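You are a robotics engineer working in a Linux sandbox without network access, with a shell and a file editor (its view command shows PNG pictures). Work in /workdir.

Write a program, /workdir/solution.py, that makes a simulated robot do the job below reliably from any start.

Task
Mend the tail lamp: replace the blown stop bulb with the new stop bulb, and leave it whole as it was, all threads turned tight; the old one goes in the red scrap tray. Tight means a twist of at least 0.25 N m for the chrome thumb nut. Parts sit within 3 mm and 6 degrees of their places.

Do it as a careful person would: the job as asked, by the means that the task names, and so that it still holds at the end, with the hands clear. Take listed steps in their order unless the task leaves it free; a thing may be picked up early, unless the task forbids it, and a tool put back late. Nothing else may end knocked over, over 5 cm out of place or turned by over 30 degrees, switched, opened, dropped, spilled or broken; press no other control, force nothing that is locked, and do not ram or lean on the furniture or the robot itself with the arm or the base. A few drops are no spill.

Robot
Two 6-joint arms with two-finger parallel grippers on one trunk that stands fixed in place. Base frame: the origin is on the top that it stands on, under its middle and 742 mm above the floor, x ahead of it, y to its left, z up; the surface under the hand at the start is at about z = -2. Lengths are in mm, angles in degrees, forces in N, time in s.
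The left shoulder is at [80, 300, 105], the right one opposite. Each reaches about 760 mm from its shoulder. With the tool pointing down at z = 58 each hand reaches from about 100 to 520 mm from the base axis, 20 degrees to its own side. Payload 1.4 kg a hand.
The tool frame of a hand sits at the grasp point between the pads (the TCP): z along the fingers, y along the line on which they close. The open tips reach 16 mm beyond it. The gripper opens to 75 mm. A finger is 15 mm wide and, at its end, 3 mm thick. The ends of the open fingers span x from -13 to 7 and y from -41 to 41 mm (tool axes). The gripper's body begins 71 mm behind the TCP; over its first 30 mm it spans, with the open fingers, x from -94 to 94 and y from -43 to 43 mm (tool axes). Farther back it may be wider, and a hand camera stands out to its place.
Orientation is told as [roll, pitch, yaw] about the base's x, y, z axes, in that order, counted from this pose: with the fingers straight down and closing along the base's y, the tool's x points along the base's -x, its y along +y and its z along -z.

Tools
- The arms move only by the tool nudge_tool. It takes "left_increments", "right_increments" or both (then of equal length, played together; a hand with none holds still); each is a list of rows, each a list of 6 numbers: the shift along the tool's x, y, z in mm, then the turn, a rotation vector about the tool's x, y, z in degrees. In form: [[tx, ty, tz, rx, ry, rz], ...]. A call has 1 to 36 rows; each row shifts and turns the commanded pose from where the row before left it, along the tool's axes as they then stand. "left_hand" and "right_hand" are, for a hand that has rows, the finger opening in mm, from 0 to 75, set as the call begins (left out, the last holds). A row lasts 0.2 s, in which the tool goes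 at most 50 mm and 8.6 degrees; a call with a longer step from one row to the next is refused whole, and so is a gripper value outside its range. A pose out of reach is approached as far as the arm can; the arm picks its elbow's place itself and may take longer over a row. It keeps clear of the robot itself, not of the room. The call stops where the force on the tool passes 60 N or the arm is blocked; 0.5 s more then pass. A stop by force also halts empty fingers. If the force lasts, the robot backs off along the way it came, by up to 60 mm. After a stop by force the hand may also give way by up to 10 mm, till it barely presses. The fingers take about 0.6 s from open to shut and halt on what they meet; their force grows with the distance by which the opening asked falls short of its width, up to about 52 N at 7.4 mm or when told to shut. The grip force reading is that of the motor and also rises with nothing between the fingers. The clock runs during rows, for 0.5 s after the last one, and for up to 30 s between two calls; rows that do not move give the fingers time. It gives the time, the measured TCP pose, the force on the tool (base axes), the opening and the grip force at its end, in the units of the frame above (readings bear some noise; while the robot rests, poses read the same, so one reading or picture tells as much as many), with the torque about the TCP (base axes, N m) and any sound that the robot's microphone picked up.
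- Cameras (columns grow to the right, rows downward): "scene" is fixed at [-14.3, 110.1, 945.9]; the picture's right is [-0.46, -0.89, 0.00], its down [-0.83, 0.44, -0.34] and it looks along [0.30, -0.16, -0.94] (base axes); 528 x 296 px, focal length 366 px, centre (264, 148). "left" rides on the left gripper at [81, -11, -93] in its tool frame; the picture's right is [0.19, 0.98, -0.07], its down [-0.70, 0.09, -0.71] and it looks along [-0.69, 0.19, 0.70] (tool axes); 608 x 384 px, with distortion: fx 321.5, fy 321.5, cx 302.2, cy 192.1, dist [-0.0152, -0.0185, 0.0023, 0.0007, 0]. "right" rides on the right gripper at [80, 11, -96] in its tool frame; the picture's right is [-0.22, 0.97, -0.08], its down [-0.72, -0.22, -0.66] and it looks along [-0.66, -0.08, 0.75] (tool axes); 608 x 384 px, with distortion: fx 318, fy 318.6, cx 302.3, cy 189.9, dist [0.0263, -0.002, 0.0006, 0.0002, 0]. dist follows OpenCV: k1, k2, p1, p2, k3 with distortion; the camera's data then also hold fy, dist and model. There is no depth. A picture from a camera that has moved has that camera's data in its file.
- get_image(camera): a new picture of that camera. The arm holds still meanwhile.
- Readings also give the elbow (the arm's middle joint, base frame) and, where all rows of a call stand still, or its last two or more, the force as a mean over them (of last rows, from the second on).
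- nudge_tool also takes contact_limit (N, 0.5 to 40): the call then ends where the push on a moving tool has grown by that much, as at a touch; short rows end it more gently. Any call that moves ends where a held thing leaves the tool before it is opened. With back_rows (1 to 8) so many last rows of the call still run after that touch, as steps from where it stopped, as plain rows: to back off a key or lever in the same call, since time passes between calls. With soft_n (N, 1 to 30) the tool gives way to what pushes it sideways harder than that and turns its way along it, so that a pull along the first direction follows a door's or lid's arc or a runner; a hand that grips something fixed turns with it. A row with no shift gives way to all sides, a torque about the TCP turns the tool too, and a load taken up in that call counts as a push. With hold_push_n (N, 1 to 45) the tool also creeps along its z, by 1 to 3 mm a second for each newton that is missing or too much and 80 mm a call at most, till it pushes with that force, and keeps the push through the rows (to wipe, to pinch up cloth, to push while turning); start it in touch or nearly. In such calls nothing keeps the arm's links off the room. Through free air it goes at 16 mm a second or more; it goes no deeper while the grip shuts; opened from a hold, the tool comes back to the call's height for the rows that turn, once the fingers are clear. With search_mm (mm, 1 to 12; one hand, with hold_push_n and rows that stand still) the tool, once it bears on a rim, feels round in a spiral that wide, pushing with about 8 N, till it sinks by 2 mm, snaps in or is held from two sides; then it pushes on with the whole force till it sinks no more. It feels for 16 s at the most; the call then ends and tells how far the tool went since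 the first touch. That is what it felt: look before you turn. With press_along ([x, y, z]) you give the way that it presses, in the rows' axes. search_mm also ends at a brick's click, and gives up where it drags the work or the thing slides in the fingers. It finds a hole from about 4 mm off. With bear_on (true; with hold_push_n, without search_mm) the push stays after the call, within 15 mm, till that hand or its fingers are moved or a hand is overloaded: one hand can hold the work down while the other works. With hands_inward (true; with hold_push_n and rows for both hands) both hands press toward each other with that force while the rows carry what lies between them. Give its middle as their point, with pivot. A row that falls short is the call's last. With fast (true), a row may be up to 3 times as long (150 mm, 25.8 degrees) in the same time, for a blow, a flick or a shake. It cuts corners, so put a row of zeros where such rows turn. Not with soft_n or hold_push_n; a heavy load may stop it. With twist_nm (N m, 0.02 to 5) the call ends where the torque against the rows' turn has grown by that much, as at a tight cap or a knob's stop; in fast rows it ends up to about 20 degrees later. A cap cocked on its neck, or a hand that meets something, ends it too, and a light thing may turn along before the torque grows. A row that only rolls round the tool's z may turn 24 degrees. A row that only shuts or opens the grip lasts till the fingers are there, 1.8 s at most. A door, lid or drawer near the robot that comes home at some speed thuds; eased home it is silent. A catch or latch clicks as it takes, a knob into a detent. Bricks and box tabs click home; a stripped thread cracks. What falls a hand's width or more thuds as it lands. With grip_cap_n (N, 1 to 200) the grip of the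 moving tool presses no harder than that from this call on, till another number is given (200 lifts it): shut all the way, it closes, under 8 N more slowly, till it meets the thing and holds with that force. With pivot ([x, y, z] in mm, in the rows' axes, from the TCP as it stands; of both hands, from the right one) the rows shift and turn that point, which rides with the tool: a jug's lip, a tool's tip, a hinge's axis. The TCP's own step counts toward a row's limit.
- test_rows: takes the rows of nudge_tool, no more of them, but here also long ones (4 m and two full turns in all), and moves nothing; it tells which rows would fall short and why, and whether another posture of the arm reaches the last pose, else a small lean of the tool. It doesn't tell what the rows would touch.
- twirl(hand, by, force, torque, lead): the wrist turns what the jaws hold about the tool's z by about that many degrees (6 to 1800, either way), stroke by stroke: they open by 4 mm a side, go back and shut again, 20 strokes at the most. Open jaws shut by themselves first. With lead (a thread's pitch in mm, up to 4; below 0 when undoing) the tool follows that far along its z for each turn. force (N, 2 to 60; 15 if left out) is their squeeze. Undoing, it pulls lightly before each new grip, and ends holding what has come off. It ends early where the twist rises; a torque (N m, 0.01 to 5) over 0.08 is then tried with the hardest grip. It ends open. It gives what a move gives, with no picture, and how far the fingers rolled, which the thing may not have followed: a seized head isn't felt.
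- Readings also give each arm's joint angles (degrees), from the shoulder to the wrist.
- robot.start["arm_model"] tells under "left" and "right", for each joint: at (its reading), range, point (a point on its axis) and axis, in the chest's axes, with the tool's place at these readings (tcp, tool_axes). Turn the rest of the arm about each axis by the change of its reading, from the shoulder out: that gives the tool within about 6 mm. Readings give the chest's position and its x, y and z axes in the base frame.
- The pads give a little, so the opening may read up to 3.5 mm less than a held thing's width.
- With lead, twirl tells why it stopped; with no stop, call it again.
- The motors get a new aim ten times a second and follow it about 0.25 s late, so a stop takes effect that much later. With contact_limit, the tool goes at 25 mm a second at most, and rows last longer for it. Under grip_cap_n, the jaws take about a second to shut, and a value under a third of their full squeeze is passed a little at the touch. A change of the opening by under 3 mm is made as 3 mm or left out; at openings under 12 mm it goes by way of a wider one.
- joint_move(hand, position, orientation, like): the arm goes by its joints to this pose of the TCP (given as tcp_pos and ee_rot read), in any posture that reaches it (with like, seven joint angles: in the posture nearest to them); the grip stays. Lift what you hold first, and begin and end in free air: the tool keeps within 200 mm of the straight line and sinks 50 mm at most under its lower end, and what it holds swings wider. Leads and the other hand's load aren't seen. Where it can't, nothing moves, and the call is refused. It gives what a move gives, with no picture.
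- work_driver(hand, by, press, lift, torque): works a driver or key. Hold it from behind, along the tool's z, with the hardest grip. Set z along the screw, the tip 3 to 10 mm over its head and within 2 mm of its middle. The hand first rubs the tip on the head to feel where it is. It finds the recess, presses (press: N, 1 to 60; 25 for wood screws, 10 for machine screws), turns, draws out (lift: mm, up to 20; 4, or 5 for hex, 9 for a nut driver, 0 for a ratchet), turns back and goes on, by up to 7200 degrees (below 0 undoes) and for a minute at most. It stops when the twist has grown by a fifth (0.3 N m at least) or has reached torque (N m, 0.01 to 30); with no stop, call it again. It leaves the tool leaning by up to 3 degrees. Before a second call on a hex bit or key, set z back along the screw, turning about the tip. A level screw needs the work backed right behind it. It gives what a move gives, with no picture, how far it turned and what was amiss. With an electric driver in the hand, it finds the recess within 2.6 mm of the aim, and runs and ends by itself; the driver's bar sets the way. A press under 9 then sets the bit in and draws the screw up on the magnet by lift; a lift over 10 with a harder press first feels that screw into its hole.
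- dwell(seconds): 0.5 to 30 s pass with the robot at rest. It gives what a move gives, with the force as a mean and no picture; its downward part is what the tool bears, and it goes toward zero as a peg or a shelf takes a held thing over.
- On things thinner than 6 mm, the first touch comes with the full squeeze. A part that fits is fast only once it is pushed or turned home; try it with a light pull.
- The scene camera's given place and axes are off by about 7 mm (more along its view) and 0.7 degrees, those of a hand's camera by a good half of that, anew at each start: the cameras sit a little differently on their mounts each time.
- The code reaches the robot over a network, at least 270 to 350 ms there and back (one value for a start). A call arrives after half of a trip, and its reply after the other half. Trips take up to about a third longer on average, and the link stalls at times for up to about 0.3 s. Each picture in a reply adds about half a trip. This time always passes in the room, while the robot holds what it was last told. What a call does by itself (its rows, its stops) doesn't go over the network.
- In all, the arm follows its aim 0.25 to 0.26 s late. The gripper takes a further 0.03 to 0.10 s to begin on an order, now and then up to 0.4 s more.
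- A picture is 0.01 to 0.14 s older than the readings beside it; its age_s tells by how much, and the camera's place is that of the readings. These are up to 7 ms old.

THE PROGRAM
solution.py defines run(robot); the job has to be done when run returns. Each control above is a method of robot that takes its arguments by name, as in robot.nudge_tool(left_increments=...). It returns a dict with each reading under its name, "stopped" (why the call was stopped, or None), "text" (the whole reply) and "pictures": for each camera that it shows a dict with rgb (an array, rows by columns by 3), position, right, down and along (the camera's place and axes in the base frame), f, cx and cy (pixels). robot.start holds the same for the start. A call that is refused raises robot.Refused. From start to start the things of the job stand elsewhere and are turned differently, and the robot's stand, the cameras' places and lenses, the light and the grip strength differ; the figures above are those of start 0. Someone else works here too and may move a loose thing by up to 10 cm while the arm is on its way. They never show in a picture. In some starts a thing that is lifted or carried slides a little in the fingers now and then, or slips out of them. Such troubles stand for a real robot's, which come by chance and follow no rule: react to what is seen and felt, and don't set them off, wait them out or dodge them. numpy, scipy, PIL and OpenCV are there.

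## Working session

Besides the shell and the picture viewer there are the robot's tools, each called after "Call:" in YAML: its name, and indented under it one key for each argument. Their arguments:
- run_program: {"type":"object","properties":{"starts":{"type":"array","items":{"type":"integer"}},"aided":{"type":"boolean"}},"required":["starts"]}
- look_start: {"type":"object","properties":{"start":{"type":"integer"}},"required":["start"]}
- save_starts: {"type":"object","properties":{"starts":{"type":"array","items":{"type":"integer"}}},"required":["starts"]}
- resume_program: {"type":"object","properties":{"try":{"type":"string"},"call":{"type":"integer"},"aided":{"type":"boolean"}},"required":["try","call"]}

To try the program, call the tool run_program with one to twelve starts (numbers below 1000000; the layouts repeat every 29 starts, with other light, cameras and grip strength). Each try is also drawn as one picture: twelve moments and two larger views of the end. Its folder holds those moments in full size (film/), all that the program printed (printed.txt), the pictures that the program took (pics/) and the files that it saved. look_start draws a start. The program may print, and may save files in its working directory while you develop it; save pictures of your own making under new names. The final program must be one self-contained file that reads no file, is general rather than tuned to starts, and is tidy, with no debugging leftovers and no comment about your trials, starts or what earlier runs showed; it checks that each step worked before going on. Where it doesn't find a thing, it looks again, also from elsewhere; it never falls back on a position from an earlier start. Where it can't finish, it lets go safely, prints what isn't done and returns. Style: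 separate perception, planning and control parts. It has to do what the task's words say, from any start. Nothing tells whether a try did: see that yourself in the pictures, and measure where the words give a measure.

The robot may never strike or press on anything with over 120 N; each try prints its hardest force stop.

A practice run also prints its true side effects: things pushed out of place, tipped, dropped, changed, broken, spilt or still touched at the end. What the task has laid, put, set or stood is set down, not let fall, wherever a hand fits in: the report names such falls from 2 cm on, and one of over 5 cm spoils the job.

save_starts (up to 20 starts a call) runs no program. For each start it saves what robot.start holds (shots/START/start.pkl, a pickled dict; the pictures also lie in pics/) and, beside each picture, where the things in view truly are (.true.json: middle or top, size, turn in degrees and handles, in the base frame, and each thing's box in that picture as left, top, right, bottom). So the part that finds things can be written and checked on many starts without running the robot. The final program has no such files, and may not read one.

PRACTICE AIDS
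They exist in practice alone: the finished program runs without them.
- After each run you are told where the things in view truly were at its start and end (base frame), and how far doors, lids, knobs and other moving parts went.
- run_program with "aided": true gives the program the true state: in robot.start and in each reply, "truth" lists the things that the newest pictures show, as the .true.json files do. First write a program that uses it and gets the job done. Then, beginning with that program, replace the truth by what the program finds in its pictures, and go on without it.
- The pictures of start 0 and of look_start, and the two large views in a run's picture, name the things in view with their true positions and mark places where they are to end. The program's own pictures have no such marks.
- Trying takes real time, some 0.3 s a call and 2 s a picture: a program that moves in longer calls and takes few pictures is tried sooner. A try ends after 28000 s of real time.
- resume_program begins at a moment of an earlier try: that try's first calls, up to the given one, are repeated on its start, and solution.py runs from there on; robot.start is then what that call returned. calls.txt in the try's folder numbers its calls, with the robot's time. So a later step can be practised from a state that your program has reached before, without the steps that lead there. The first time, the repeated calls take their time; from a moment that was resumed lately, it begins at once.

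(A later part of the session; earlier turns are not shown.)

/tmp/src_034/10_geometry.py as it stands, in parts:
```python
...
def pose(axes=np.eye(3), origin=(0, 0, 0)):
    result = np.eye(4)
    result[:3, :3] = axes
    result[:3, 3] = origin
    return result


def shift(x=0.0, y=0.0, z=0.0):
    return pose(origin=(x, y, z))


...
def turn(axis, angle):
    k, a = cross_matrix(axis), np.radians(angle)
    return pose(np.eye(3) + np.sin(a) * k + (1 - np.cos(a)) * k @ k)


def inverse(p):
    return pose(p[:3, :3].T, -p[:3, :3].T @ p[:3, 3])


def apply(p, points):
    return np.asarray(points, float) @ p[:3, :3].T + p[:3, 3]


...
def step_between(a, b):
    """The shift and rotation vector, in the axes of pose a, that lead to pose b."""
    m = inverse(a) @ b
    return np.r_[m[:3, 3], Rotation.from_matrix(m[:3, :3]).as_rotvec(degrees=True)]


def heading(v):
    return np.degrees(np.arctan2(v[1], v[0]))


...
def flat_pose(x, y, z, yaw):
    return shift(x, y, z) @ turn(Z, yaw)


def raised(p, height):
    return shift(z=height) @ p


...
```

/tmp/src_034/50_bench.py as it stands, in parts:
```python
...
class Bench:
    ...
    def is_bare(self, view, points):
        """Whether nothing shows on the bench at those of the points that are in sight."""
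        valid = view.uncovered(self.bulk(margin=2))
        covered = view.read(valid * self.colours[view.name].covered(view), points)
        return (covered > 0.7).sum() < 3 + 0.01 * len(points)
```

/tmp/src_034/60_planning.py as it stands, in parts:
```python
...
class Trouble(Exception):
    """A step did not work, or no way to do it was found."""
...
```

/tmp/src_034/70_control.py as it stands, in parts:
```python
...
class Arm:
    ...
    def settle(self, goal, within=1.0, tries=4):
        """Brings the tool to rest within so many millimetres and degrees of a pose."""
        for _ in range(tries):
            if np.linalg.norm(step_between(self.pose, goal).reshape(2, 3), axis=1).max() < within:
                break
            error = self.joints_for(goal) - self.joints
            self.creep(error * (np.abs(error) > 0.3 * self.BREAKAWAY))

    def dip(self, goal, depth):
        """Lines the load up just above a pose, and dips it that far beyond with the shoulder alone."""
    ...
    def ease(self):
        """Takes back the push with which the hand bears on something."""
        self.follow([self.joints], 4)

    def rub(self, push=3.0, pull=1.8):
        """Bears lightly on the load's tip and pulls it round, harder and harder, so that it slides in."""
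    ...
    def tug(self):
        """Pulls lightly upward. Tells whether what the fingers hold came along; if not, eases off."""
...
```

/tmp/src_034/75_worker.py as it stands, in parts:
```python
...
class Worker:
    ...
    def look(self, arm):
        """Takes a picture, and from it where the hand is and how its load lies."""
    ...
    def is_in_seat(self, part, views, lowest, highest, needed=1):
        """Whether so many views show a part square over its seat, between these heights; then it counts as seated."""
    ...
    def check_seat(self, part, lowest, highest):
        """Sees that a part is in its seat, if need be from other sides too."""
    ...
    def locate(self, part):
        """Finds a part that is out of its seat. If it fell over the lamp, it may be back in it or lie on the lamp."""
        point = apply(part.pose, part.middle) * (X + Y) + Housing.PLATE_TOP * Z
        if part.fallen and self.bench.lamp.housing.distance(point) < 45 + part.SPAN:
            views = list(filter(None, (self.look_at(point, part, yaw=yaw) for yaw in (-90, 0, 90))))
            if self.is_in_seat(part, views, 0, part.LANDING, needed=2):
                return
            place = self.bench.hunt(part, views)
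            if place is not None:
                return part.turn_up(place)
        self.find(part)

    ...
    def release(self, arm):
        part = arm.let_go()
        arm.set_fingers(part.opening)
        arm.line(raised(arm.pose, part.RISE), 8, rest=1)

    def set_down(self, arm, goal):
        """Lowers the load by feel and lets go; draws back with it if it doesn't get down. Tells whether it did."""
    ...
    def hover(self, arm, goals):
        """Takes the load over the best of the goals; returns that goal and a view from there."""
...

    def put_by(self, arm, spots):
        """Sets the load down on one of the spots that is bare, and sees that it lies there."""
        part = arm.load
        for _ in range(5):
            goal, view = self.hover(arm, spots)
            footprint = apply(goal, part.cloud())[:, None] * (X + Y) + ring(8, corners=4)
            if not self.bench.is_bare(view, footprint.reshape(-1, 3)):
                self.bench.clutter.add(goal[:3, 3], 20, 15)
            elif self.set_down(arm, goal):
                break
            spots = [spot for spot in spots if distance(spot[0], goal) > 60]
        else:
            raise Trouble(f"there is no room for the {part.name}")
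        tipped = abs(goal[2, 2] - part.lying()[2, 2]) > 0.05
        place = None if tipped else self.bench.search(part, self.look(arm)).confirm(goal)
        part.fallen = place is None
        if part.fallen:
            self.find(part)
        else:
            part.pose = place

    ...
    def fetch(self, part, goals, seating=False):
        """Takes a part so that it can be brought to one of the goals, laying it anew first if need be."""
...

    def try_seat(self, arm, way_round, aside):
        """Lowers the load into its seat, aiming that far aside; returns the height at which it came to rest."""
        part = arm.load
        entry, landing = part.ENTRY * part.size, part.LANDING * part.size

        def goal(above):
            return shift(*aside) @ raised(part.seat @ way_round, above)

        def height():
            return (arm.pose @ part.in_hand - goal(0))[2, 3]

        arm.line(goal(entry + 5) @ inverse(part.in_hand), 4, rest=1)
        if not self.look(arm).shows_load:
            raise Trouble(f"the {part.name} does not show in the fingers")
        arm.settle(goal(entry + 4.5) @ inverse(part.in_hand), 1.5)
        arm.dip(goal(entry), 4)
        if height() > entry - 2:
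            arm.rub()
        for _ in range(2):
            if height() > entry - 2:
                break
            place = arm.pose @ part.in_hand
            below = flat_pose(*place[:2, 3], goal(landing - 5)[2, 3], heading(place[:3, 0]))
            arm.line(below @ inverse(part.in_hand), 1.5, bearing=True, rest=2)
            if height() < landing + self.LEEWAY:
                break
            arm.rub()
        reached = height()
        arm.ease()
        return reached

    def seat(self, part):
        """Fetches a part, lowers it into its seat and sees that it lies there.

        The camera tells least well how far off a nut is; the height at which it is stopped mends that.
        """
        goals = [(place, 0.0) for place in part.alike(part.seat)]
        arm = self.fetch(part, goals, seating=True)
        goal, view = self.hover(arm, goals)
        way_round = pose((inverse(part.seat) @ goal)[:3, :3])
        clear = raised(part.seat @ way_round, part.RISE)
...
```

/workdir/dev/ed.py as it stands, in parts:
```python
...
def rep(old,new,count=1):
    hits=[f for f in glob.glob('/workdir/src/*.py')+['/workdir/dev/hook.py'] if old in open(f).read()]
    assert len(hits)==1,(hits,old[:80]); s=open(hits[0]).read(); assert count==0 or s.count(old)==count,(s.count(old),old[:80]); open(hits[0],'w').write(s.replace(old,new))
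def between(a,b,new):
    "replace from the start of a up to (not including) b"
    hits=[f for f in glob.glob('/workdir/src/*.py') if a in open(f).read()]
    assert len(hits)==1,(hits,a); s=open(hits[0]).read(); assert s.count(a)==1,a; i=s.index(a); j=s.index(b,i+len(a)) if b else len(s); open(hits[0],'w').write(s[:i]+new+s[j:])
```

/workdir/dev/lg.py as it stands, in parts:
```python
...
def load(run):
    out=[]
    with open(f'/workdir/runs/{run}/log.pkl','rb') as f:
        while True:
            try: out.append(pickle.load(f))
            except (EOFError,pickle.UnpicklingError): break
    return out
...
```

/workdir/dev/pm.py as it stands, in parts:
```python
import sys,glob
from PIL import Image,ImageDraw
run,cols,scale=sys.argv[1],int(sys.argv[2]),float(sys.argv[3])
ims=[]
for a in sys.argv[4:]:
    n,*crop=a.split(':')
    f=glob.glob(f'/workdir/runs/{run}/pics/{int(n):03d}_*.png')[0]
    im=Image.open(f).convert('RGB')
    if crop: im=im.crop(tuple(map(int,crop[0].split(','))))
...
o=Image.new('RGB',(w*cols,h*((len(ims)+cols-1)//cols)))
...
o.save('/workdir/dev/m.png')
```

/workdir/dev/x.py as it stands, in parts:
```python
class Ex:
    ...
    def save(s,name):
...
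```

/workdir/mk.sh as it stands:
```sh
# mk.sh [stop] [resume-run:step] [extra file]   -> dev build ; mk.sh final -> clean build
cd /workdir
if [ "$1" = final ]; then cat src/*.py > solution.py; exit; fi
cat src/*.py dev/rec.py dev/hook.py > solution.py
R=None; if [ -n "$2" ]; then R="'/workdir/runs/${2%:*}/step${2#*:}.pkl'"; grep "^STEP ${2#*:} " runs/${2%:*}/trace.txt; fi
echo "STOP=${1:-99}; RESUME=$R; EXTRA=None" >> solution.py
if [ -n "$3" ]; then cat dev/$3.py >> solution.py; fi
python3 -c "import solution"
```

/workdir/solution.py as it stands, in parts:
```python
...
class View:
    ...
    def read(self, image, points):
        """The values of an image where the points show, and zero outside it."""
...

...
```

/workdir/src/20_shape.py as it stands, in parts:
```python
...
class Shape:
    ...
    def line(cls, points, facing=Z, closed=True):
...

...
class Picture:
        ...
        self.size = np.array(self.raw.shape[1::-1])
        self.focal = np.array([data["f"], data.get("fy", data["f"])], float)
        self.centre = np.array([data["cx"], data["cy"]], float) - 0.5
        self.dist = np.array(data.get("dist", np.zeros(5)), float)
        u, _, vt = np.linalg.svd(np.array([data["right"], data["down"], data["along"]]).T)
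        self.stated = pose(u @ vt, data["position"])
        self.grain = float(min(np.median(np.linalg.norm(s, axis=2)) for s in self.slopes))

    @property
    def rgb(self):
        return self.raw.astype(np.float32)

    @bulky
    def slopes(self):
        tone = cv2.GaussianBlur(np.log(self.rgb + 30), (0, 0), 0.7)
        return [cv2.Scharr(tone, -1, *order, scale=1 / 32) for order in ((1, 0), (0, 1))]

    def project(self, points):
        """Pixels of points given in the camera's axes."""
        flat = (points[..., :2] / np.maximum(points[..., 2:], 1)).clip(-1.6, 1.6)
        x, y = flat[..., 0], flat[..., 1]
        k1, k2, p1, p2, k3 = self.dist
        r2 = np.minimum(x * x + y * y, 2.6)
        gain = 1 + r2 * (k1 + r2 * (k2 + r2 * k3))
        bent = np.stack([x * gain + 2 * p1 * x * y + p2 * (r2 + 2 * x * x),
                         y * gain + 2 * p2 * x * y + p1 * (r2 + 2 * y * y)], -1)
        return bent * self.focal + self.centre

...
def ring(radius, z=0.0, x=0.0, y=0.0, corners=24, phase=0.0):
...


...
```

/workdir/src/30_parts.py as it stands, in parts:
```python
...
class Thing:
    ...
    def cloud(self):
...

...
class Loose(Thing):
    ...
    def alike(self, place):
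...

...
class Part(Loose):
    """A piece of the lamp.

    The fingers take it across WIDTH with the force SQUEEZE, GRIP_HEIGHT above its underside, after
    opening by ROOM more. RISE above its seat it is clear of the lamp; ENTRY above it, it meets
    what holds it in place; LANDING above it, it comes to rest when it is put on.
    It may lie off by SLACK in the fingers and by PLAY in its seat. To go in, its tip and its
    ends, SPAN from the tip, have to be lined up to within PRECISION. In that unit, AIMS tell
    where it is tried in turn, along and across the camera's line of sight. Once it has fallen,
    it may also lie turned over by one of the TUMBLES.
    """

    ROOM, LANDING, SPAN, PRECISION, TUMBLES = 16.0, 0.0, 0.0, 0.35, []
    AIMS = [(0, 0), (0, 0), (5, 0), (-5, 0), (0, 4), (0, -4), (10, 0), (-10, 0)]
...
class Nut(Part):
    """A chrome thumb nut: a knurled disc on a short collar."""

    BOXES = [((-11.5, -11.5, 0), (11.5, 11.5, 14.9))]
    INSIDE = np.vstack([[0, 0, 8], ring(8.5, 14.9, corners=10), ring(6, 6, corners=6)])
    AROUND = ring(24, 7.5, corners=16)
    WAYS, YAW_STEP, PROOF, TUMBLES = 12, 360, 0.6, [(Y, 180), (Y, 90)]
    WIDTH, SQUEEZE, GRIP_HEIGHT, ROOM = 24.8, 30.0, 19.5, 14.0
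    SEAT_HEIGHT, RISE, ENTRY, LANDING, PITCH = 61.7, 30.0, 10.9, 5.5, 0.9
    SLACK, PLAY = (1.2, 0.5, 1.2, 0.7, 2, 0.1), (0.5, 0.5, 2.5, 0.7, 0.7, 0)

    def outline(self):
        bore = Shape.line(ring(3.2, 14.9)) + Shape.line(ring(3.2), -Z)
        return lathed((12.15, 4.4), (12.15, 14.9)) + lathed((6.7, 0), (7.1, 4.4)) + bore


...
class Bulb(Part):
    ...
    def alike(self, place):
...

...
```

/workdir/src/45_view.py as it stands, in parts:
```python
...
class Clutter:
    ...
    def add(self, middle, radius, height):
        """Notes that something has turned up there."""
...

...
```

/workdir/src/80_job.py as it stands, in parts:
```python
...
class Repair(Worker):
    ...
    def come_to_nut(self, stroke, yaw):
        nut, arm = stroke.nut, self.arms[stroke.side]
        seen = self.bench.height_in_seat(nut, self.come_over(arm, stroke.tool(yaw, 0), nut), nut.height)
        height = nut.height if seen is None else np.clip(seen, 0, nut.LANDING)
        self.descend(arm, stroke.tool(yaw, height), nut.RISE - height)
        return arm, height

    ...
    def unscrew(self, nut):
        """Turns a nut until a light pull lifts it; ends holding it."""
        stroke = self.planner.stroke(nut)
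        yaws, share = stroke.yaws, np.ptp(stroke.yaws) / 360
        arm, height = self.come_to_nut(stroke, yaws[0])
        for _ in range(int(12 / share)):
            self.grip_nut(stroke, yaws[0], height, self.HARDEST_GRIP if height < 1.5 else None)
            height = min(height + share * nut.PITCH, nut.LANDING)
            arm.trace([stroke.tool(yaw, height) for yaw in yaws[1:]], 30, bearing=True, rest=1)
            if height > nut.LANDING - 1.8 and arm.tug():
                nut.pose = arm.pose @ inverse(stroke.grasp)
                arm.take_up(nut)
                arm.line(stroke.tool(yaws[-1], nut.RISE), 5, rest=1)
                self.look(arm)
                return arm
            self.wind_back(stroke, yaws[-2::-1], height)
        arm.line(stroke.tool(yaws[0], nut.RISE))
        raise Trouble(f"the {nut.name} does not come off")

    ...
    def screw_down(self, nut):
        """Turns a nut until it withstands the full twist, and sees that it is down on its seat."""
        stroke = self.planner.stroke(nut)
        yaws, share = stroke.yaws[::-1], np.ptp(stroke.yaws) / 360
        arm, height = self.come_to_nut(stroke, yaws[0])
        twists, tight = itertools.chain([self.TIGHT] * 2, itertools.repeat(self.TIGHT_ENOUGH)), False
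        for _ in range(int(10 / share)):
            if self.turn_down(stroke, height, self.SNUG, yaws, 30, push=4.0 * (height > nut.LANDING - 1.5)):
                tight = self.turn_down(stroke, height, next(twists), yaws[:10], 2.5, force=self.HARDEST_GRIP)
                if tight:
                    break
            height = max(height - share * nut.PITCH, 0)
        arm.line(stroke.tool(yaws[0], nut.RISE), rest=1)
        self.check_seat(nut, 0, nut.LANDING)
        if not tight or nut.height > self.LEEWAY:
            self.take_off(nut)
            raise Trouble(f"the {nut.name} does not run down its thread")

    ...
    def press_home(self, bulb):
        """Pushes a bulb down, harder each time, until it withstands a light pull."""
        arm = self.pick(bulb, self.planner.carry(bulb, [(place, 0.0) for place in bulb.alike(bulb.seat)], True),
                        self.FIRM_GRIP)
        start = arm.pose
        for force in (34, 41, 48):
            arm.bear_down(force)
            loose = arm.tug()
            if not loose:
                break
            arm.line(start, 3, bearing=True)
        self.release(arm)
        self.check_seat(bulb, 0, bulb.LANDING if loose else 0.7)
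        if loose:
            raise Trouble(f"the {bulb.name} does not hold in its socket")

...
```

```bash
cd /workdir/dev && cat > e1.py <<'E'
from ed import *
rep('''    what holds it in place; LANDING above it, it comes to rest when it is put on.''',
    '''    what holds it in place; at most LANDING above it, it comes to rest when it is put on.''')
rep('''    @property
    def width(self):
        return self.WIDTH * self.size
''','''    @property
    def entry(self):
        return self.ENTRY * self.size

    @property
    def landing(self):
        return self.LANDING * self.size

    @property
    def width(self):
        return self.WIDTH * self.size
''')
rep("61.7, 30.0, 10.9, 5.5, 0.9","61.7, 30.0, 10.9, 6.8, 0.9")
rep("self.is_in_seat(part, views, 0, part.LANDING, needed=2)","self.is_in_seat(part, views, 0, part.landing, needed=2)")
between("    def put_by(self, arm, spots):","            spots = [spot for spot in spots if",'''    def put_by(self, arm, spots):
        """Sets the load down on one of the spots that is bare, and sees that it lies there.

        A load that has shifted may itself seem to cover the spots; then the map and the touch decide.
        """
        part = arm.load
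        for tries in range(6):
            goal, view = self.hover(arm, spots)
            footprint = apply(goal, part.cloud())[:, None] * (X + Y) + ring(8, corners=4)
            if tries < 4 and view.shows_load and not self.bench.is_bare(view, footprint.reshape(-1, 3)):
                self.bench.clutter.add(goal[:3, 3], 20, 15)
            elif self.set_down(arm, goal):
                break
''')
between("    def try_seat(self, arm, way_round, aside):",None,'''    def try_seat(self, arm, way_round, aside):
        """Lowers the load into its seat, aiming that far aside; returns the height to which it went in."""
        part, in_hand = arm.load, arm.load.in_hand

        def goal(above):
            return shift(*aside) @ raised(part.seat @ way_round, above)

        def height():
            return (arm.pose @ part.in_hand - goal(0))[2, 3]

        arm.line(goal(part.entry + 5) @ inverse(in_hand), 4, rest=1)
        if not self.look(arm).shows_load or np.linalg.norm(step_between(in_hand, part.in_hand)[3:]) > 10:
            raise Trouble(f"the {part.name} has shifted in the fingers")
        arm.settle(goal(part.entry + 4.5) @ inverse(part.in_hand), 1.5)
        arm.dip(goal(part.entry), 4)
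        if height() > part.entry - 2:
            arm.rub()
        for _ in range(2):
            if height() > part.entry - 2:
                break
            place = arm.pose @ part.in_hand
            below = flat_pose(*place[:2, 3], goal(0.8 * part.landing - 5)[2, 3], heading(place[:3, 0]))
            arm.line(below @ inverse(part.in_hand), 1.5, bearing=True, rest=2)
            if height() < 0.8 * part.landing + self.LEEWAY:
                break
            arm.rub()
        beside = np.linalg.norm((arm.pose @ part.in_hand - part.seat)[:2, 3]) > 6
        reached = part.entry if beside else height()
        arm.ease()
        return reached

    def seat(self, part):
        """Fetches a part, lowers it into its seat and sees that it lies there.

        The camera tells least well how far off a nut is; the height at which it is stopped mends that.
        """
        goals = [(place, 0.0) for place in part.alike(part.seat)]
        arm = self.fetch(part, goals, seating=True)
        goal, view = self.hover(arm, goals)
        way_round = pose((inverse(part.seat) @ goal)[:3, :3])
        clear = raised(part.seat @ way_round, part.RISE)
        sight_line, misjudged = apply(clear, part.tip) - view.camera[:3, 3], np.zeros(3)
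        arm.settle(clear @ inverse(part.in_hand))
        for aside in apply(turn(Z, heading(sight_line)), part.PRECISION * np.dot(part.AIMS, [X, Y])):
            height = self.try_seat(arm, way_round, misjudged + aside)
            if height < part.landing + self.LEEWAY:
                self.release(arm)
                return self.check_seat(part, 0.5 * part.landing, part.landing)
            if isinstance(part, Nut):
                misjudged = sight_line / sight_line[2] * np.clip(misjudged[2] + height - part.entry, -2, 2)
        arm.line(clear @ inverse(part.in_hand), 4)
        raise Trouble(f"the {part.name} does not go into its seat")


''')
rep("np.clip(seen, 0, nut.LANDING)","np.clip(seen, 0, nut.landing)")
rep("min(height + share * nut.PITCH, nut.LANDING)","min(height + share * nut.PITCH, 0.85 * nut.landing)")
rep("if height > nut.LANDING - 1.8 and arm.tug()","if height > 0.54 * nut.landing and arm.tug()")
rep("push=4.0 * (height > nut.LANDING - 1.5)","push=4.0 * (height > 0.58 * nut.landing)")
rep("range(int(10 / share))","range(int(12 / share))")
rep("self.check_seat(nut, 0, nut.LANDING)","self.check_seat(nut, 0, nut.landing)")
rep("bulb.LANDING if loose","bulb.landing if loose")
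E
python e1.py; cd ..; grep -n "LANDING\|ENTRY" src/* dev/hook.py; tail -c 200 /tmp/src_034/75_worker.py | cat -A | tail -4; sed -n 1,288p src/60_planning.py
```

```text
src/30_parts.py:171:    opening by ROOM more. RISE above its seat it is clear of the lamp; ENTRY above it, it meets
src/30_parts.py:172:    what holds it in place; at most LANDING above it, it comes to rest when it is put on.
src/30_parts.py:179:    ROOM, LANDING, SPAN, PRECISION, TUMBLES = 16.0, 0.0, 0.0, 0.35, []
src/30_parts.py:202:        return self.ENTRY * self.size
src/30_parts.py:206:        return self.LANDING * self.size
src/30_parts.py:273:    SEAT_HEIGHT, RISE, ENTRY, LANDING, PITCH = 61.7, 30.0, 10.9, 6.8, 0.9
src/30_parts.py:292:    SEAT_HEIGHT, RISE, ENTRY, SPAN = 52.7, 46.0, 19.5, Housing.STUD_X
src/30_parts.py:312:    SEAT_HEIGHT, RISE, ENTRY, SPAN, PRECISION = 49.6, 44.0, 6.0, 36.0, 0.5
src/30_parts.py:349:    SEAT_HEIGHT, RISE, ENTRY, LANDING, PRECISION = 66.2, 34.0, 16.1, 3.5, 0.45
        arm.line(clear @ inverse(part.in_hand), 4)$
        raise Trouble(f"the {part.name} does not go into its seat")$
$
$
# ======================================================================
# Planning
# ======================================================================

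REST = np.array([-55.0, -15, 106, 86, 90, 0])

# How a part is to be taken: by which arm, from which of its alike poses, with which grasp, and where to.
Carry = namedtuple("Carry", "cost side start grasp goals")


class Trouble(Exception):
    """A step did not work, or no way to do it was found."""


class NoWay(Trouble):
    """A hand can't get to where it should."""


@functools.lru_cache(maxsize=None)
def hand_balls(side, opening):
    """Balls (x, y, z, radius) that cover a hand and its camera, in the tool's axes."""
    balls = [(x, y, z, 22) for x, y, z in lattice((-72, -44, -14), (-21, 21), (-93, -125))]
    balls += [(-44, 0, -166, 36), (30, 0, -100, 14), (58, 0, -103, 15), (86, 17 if side == "right" else -17, -108, 16)]
    balls += [(*point, 0) for point in lattice((-94, -74), np.linspace(-42, 42, 5), [-56])]
    for z, back, thick in ((16, -4, 3), (9, -9, 4), (2, -15, 5), (-5, -21, 6), (-13, -29, 7), (-20, -37, 10),
                           (-28, -46, 13), (-35, -55, 16), (-46, -80, 21), (-56, -96, 24)):
        across = np.outer([1, -1], [opening / 2, opening / 2 + thick]).ravel()
        balls += [(*point, 0) for point in lattice(np.linspace(7, back, 2 + (7 - back) // 16), across, [z])]
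    return np.array(balls)


def way_length(postures):
    """About how many millimetres a hand goes through these postures, with a surcharge for each stop."""
    return np.sum(np.linalg.norm(np.diff(postures, axis=0) * [6, 6, 5, 3, 2.5, 1.8], axis=1) + 30)


class Stroke:
    """The arc through which one hand turns a nut, anticlockwise as yaws rise."""

    def __init__(self, nut, side, grasp, yaws):
        self.nut, self.side, self.grasp, self.yaws = nut, side, grasp, yaws

    def tool(self, yaw, height):
        return raised(self.nut.seat, height) @ turn(Z, yaw) @ self.grasp


class Planner:
    """Chooses postures, routes, grasps and places for one arm, while the other is at REST."""

    def __init__(self, bench):
        self.bench, self.nominal = bench, {side: Linkage(side) for side in SIDES}
        self.shunned = {side: [] for side in SIDES}  # tool poses that a hand has failed to get to

    def linkage(self, side):
        return self.bench.calibration.linkages[side]

    def leeway(self, side, q):
        """How far a posture is from the joints' limits, from swinging into the mast and from a stretched elbow."""
        return min(self.linkage(side).leeway(q), 98 - q[0], (q[2] - 24) / 3)

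    def gaps(self, side, q, opening, load=None, ignore=None):
        """How far each piece of the hand and of its load is from the nearest obstacle."""
        balls = hand_balls(side, round(opening))
        if load:
            balls = np.vstack([balls, np.pad(apply(load.in_hand, load.cloud()), ((0, 0), (0, 1)))])
        points = apply(self.linkage(side).tool_pose(q), balls[:, :3])
        idle = self.linkage(SIDES[side == "right"])
        rods = self.linkage(side).rods(q)[:2] + self.bench.mast() + [(a, b, r + 20) for a, b, r in idle.rods(REST)]
        gaps = [points[:, 2] + 4, self.bench.clutter.distance(points) + 1]
        gaps += [distance_to_rod(points, *r) - 3 for r in rods]
        gaps += [thing.distance(points) for thing in self.bench.things(but=ignore)]
        # The robot keeps clear of itself by its readings, so these have to stay clear of the mast too.
        as_read = apply(self.bench.calibration.stand @ self.nominal[side].tool_pose(q), balls[:, :3])
        gaps.append(distance_to_rod(as_read, *self.bench.mast()[0]) + 2)
        return np.min(gaps, axis=0) - balls[:, 3]

    def effort(self, side, tools, opening, ignore=None, margin=0.0):
        """The cost of holding the tool at each of these poses; infinite if that can't be done."""
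        postures = [self.linkage(side).joints_for(tool) for tool in tools]
        leeway = min(self.leeway(side, q) for q in postures)
        if leeway < 2.5:
            return np.inf
        cost, comfort = 30 / leeway, 12 + np.linalg.norm(hand_balls(side, round(opening))[:, :3], axis=1) / 10
        for q in postures:
            gaps = self.gaps(side, q, opening, ignore=ignore) - margin
            if gaps.min() < 0:
                return np.inf
            cost += 1.5 * np.linalg.norm(((comfort - gaps).clip(0) / 14) ** 2)
        return cost

    def handling(self, side, part, tool):
        """The cost of coming straight down to a part and leaving straight up; once it is held, less room will do."""
        nearness = sum(np.exp(-np.sum(step_between(tool, bad) ** 2) / 25 ** 2) for bad in self.shunned[side])
        if nearness > 1.3:
            return np.inf
        margin = 0.0 if part.in_hand is None else -3.0
        return 40 * nearness + self.effort(side, [tool, raised(tool, part.RISE)], part.opening, part, margin)

    def lifted(self, side, q, height):
        """The posture with the fingers that much higher, pointing outward as far as the wrist needs."""
        linkage = self.linkage(side)
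        tool = raised(linkage.tool_pose(q), height)
        across = unit(np.cross(tool[:3, 3] - linkage.foot[:3, 3], Z))
        postures = (linkage.joints_for(pose(turn(across, pitch)[:3, :3] @ tool[:3, :3], tool[:3, 3]))
                    for pitch in range(0, 50, 5))
        return next((p for p in postures if linkage.leeway(p) > 1), q)

    def route(self, side, start, goal, opening, load):
        """Postures to pass, the goal last."""
        def gap(q):
            return self.gaps(side, q, opening, load).min()

        def leg_cost(a, b):
            cost = way_length([a, b])
            for room in map(gap, np.linspace(a, b, int(cost / 14))):
                if room < needed:
                    return np.inf
                cost += 3 * max(16 - room, 0) ** 2
            return cost

        def cheapest(routes):
            best, least = None, np.inf
            for route in routes:
                if way_length([start] + route) < least:
                    cost = sum(map(leg_cost, [start] + route, route))
                    best, least = (route, cost) if cost < least else (best, least)
            return best

        needed = min(3, gap(start) - 1.5, gap(goal) - 1.5)
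        best = (cheapest(self.plain_routes(side, start, goal))
                or cheapest(itertools.islice(self.detours(side, start, goal, leg_cost), 12)))
        if best is None:
            raise NoWay("the hand has no free way")
        return best

    def plain_routes(self, side, start, goal):
        """Straight, over the top, or with the arm drawn in."""
        yield [goal]
        for height in (30, 65, 110):
            up, over = self.lifted(side, start, height), self.lifted(side, goal, height)
            yield from ([up, goal], [over, goal], [up, over, goal])
        drawn_in = [np.r_[q[0], 0, 80, 80, 90, q[5]] for q in (start, goal)]
        yield [self.lifted(side, start, 40), *drawn_in, self.lifted(side, goal, 40), goal]
        yield [*drawn_in, goal]

    def detours(self, side, start, goal, leg_cost):
        """Routes through random postures, which are linked up from both ends."""
        rng, trees = np.random.default_rng(0), ([[start]], [[goal]])
        up, over = self.lifted(side, start, 40), self.lifted(side, goal, 40)
        postures = up + rng.uniform(-0.1, 1.1, (400, 1)) * (over - up)
        postures += rng.normal(0, [6, 14, 16, 14, 12, 35], postures.shape)
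        for q in [up, over, *postures]:
            if self.leeway(side, q) > 1 and q[1] > -25 and leg_cost(q, q) < 400:
                nearest = [sorted(tree, key=lambda way: way_length([way[-1], q]))[:3] for tree in trees]
                links = [next((way for way in sorted(ways, key=len) if leg_cost(q, way[-1]) < np.inf), None)
                         for ways in nearest]
                for tree, link in zip(trees, links):
                    tree += [link + [q]] if link else []
                if all(links):
                    yield links[0][1:] + [q] + links[1][::-1]

    def viewpoint(self, side, point, thing, yaw=0):
        """The cost and the tool's pose for a clear look at a point, from about that side."""
        outward = heading(point - self.linkage(side).foot[:3, 3])
        others = self.bench.bulk(but=thing)
        ways = itertools.product(range(-105, 106, 35), (-12, 8, 22, 36, 50), (65, 100, 150))
        choices = sorted((abs(turned - yaw) / 15 + abs(pitch - 8) / 8 + back / 25, turned, pitch, back + thing.STANDOFF)
                         for turned, pitch, back in ways)
        best = np.inf, None
        for cost, turned, pitch, back in choices:
            if cost >= best[0]:
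                break
            tool = flat_pose(*point, outward) @ turn(Y, -pitch) @ turn(Z, turned) @ FINGERS_DOWN
            tool = tool @ shift(0.5 * back - 5, 0, -back)
            eye = apply(tool, self.bench.calibration.mounts[side][:3, 3])
            cost += max(angle_between(eye - point, Z) - 35, 0) / 4
            cost += 30 * others.hides(point + ring(18, corners=8), eye).mean()
            cost += 2 * self.effort(side, [tool], 75, margin=12)
            if cost < best[0]:
                best = cost, tool
        return best

    def destination(self, side, part, grasp, goals, limit=np.inf):
        """The cost and the best of the goals, which are poses with costs, for a part held in that grasp."""
        best = np.inf, None
        for goal, cost in sorted(goals, key=lambda choice: choice[1]):
            if cost >= min(best[0], limit):
                break
            cost += self.handling(side, part, goal @ grasp)
            if cost < best[0]:
                best = cost, goal
        return best

    def direct_carry(self, part, start, goals, seating, endings=None):
        """The best way to take a part at start to one of the goals in one go. endings keeps costs for reuse."""
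        best, endings = Carry(np.inf, None, None, None, goals), {} if endings is None else endings
        grasps = sorted((g for g in part.grasps() if g[2] or not seating), key=lambda g: g[1])
        for (number, (grasp, own, _)), side in itertools.product(enumerate(grasps), SIDES):
            if own + endings.get((number, side), 0) >= best.cost:
                continue
            cost, place = self.destination(side, part, grasp, [(p, own) for p in part.alike(start)], best.cost)
            if cost < best.cost:
                if (number, side) not in endings:
                    endings[number, side] = self.destination(side, part, grasp, goals)[0]
                if cost + endings[number, side] < best.cost:
                    best = Carry(cost + endings[number, side], side, place, grasp, goals)
        return best

    def carry(self, part, goals, seating):
        """As direct_carry; where that fails, the goals are places from which it will work, or just other places."""
        def choices():
            yield goals, seating
            yield self.stopovers(part, goals, seating), False
            tilted = [turn(axis, tilt) for tilt in (25, 45, 90, 105) for axis in (Y, -Y)] + [pose(part.pose[:3, :3])]
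            for rest in [part.lying()] + [part.resting(rotation) for rotation in tilted if part.TUMBLES]:
                spots = self.spots(part, goals[0][0], rest=rest)
                yield [spot for spot in spots if distance(spot[0], part.pose) > 60], False

        for choice in choices():
            carry = self.direct_carry(part, part.pose, *choice)
            if carry.side:
                return carry
        raise Trouble(f"the {part.name} can't be reached")

    def stopovers(self, part, goals, seating):
        """Places on the bench from which the part can be taken to the goals, even if it rolls a little."""
        endings, spots = {}, []
        for spot, cost in self.spots(part, goals[0][0], apart=70, count=14):
            for way in (9, -9):
                if cost < np.inf:
                    rolled = spot @ shift(y=way) @ turn(spot[2, :3], way)
                    cost += self.direct_carry(part, rolled, goals, seating, endings).cost / 2
            spots.append((spot, cost))
        return [spot for spot in spots if spot[1] < np.inf]

    def spots(self, part, near, reserved=(), apart=25, count=30, rest=None):
        """Poses with costs in which the part can be put by on the bare bench, clear of the reserved points."""
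        floor = self.bench.clutter.floor
        room = [self.bench.clutter.room(floor) - 5]
        room += [thing.distance(floor + 3 * Z) - thing.ELBOW_ROOM for thing in self.bench.things(but=part)]
        posts = self.bench.mast()[:1] + [self.linkage(side).rods(REST)[0] for side in SIDES]
        room += [distance_to_rod(floor, *post) - 35 for post in posts]
        room += [np.linalg.norm((floor - point)[..., :2], axis=2) - 10 for point in reserved]
        room = np.min(room, axis=0)
        middles = floor[(room > 20) & (floor[..., 0] > 95)]
        reach = np.min([np.linalg.norm((middles - self.linkage(s).foot[:3, 3])[:, :2], axis=1) for s in SIDES], axis=0)
        spots, lying = [], part.lying() if rest is None else rest
        for yaw in range(0, 360, 15 if part.WAYS == 1 else 30):
            rest = turn(Z, heading(part.seat[:3, 0]) + yaw) @ lying
            least = self.bench.clutter.look_up(room, middles[:, None] + apply(rest, part.cloud())).min(1)
            costs = (np.linalg.norm((middles - near[:3, 3])[:, :2], axis=1) / 40 + (40 - least).clip(0) ** 2 / 60
                     + (np.abs(reach - 290) - 80).clip(0) / 15 + np.where(least < 12, np.inf, 0))
            for _ in range(count):
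                if costs.min(initial=np.inf) == np.inf:
                    break
                middle = middles[costs.argmin()]
                spots.append((shift(*middle) @ rest, costs.min()))
                costs[np.linalg.norm(middles - middle, axis=1) < apart] = np.inf
        return spots

    def spots_as_held(self, part, near):
        """As spots, and at a higher cost also tilted, for a part that may lie askew in the fingers."""
        tilts = (0, 20, 45, 70, 90, 135, 180) if part.TUMBLES else (0, -20, -45, -60) if part.WAYS > 1 else (0, 8)
        tilts += tuple(-tilt for tilt in tilts[1:] if part.WAYS == 1)
        return [(spot, cost + abs(tilt)) for tilt in tilts
                for spot, cost in self.spots(part, near, count=15, rest=part.resting(turn(Y, tilt) @ part.lying()))]

    @staticmethod
    def places_in(tray, part):
        """Poses with costs in which the part can be let go in the middle of the tray."""
        return [(flat_pose(*tray.pose[:2, 3], tray.FLOOR, yaw) @ shift(8) @ setting, cost)
                for setting, cost in part.settings() for yaw in range(0, 360, 20)]

    def stroke(self, nut):
        """The longest easy arc in which a hand can turn the nut."""
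        best, least = None, np.inf
        for (grasp, own, _), side in itertools.product(nut.grasps(), SIDES):
            costs = np.tile([self.handling(side, nut, nut.seat @ turn(Z, yaw) @ grasp) for yaw in range(0, 360, 10)], 2)
            for first, count in itertools.product(range(36), range(3, 21)):
                cost = 3 * own + costs[first:first + count + 1].max() + 200 / count
                if cost < least:
                    yaws = np.linspace(first, first + count, 2 + int(count / 0.72)) * 10
                    best, least = Stroke(nut, side, grasp, yaws), cost
        if best is None:
            raise Trouble(f"no hand can turn the {nut.name}")
        return best
```

```bash
cd /workdir && sh mk.sh && python -c "import ast;ast.parse(open('solution.py').read())"; cp -r src /tmp/src_037; python dev/pm.py 035_start297 4 0.5 $(ls runs/035_start297/pics | grep png | tail -8 | cut -c1-3); cp dev/m.png dev/m1.png; python dev/pm.py 035_start301 4 0.5 $(ls runs/035_start301/pics | grep png | tail -12 | cut -c1-3); python -c "
from PIL import Image
a,b=Image.open('dev/m1.png'),Image.open('dev/m.png');o=Image.new('RGB',(a.width,a.height+b.height));o.paste(a);o.paste(b,(0,a.height));o.save('dev/m.png')"
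```

```text
(no output)
```

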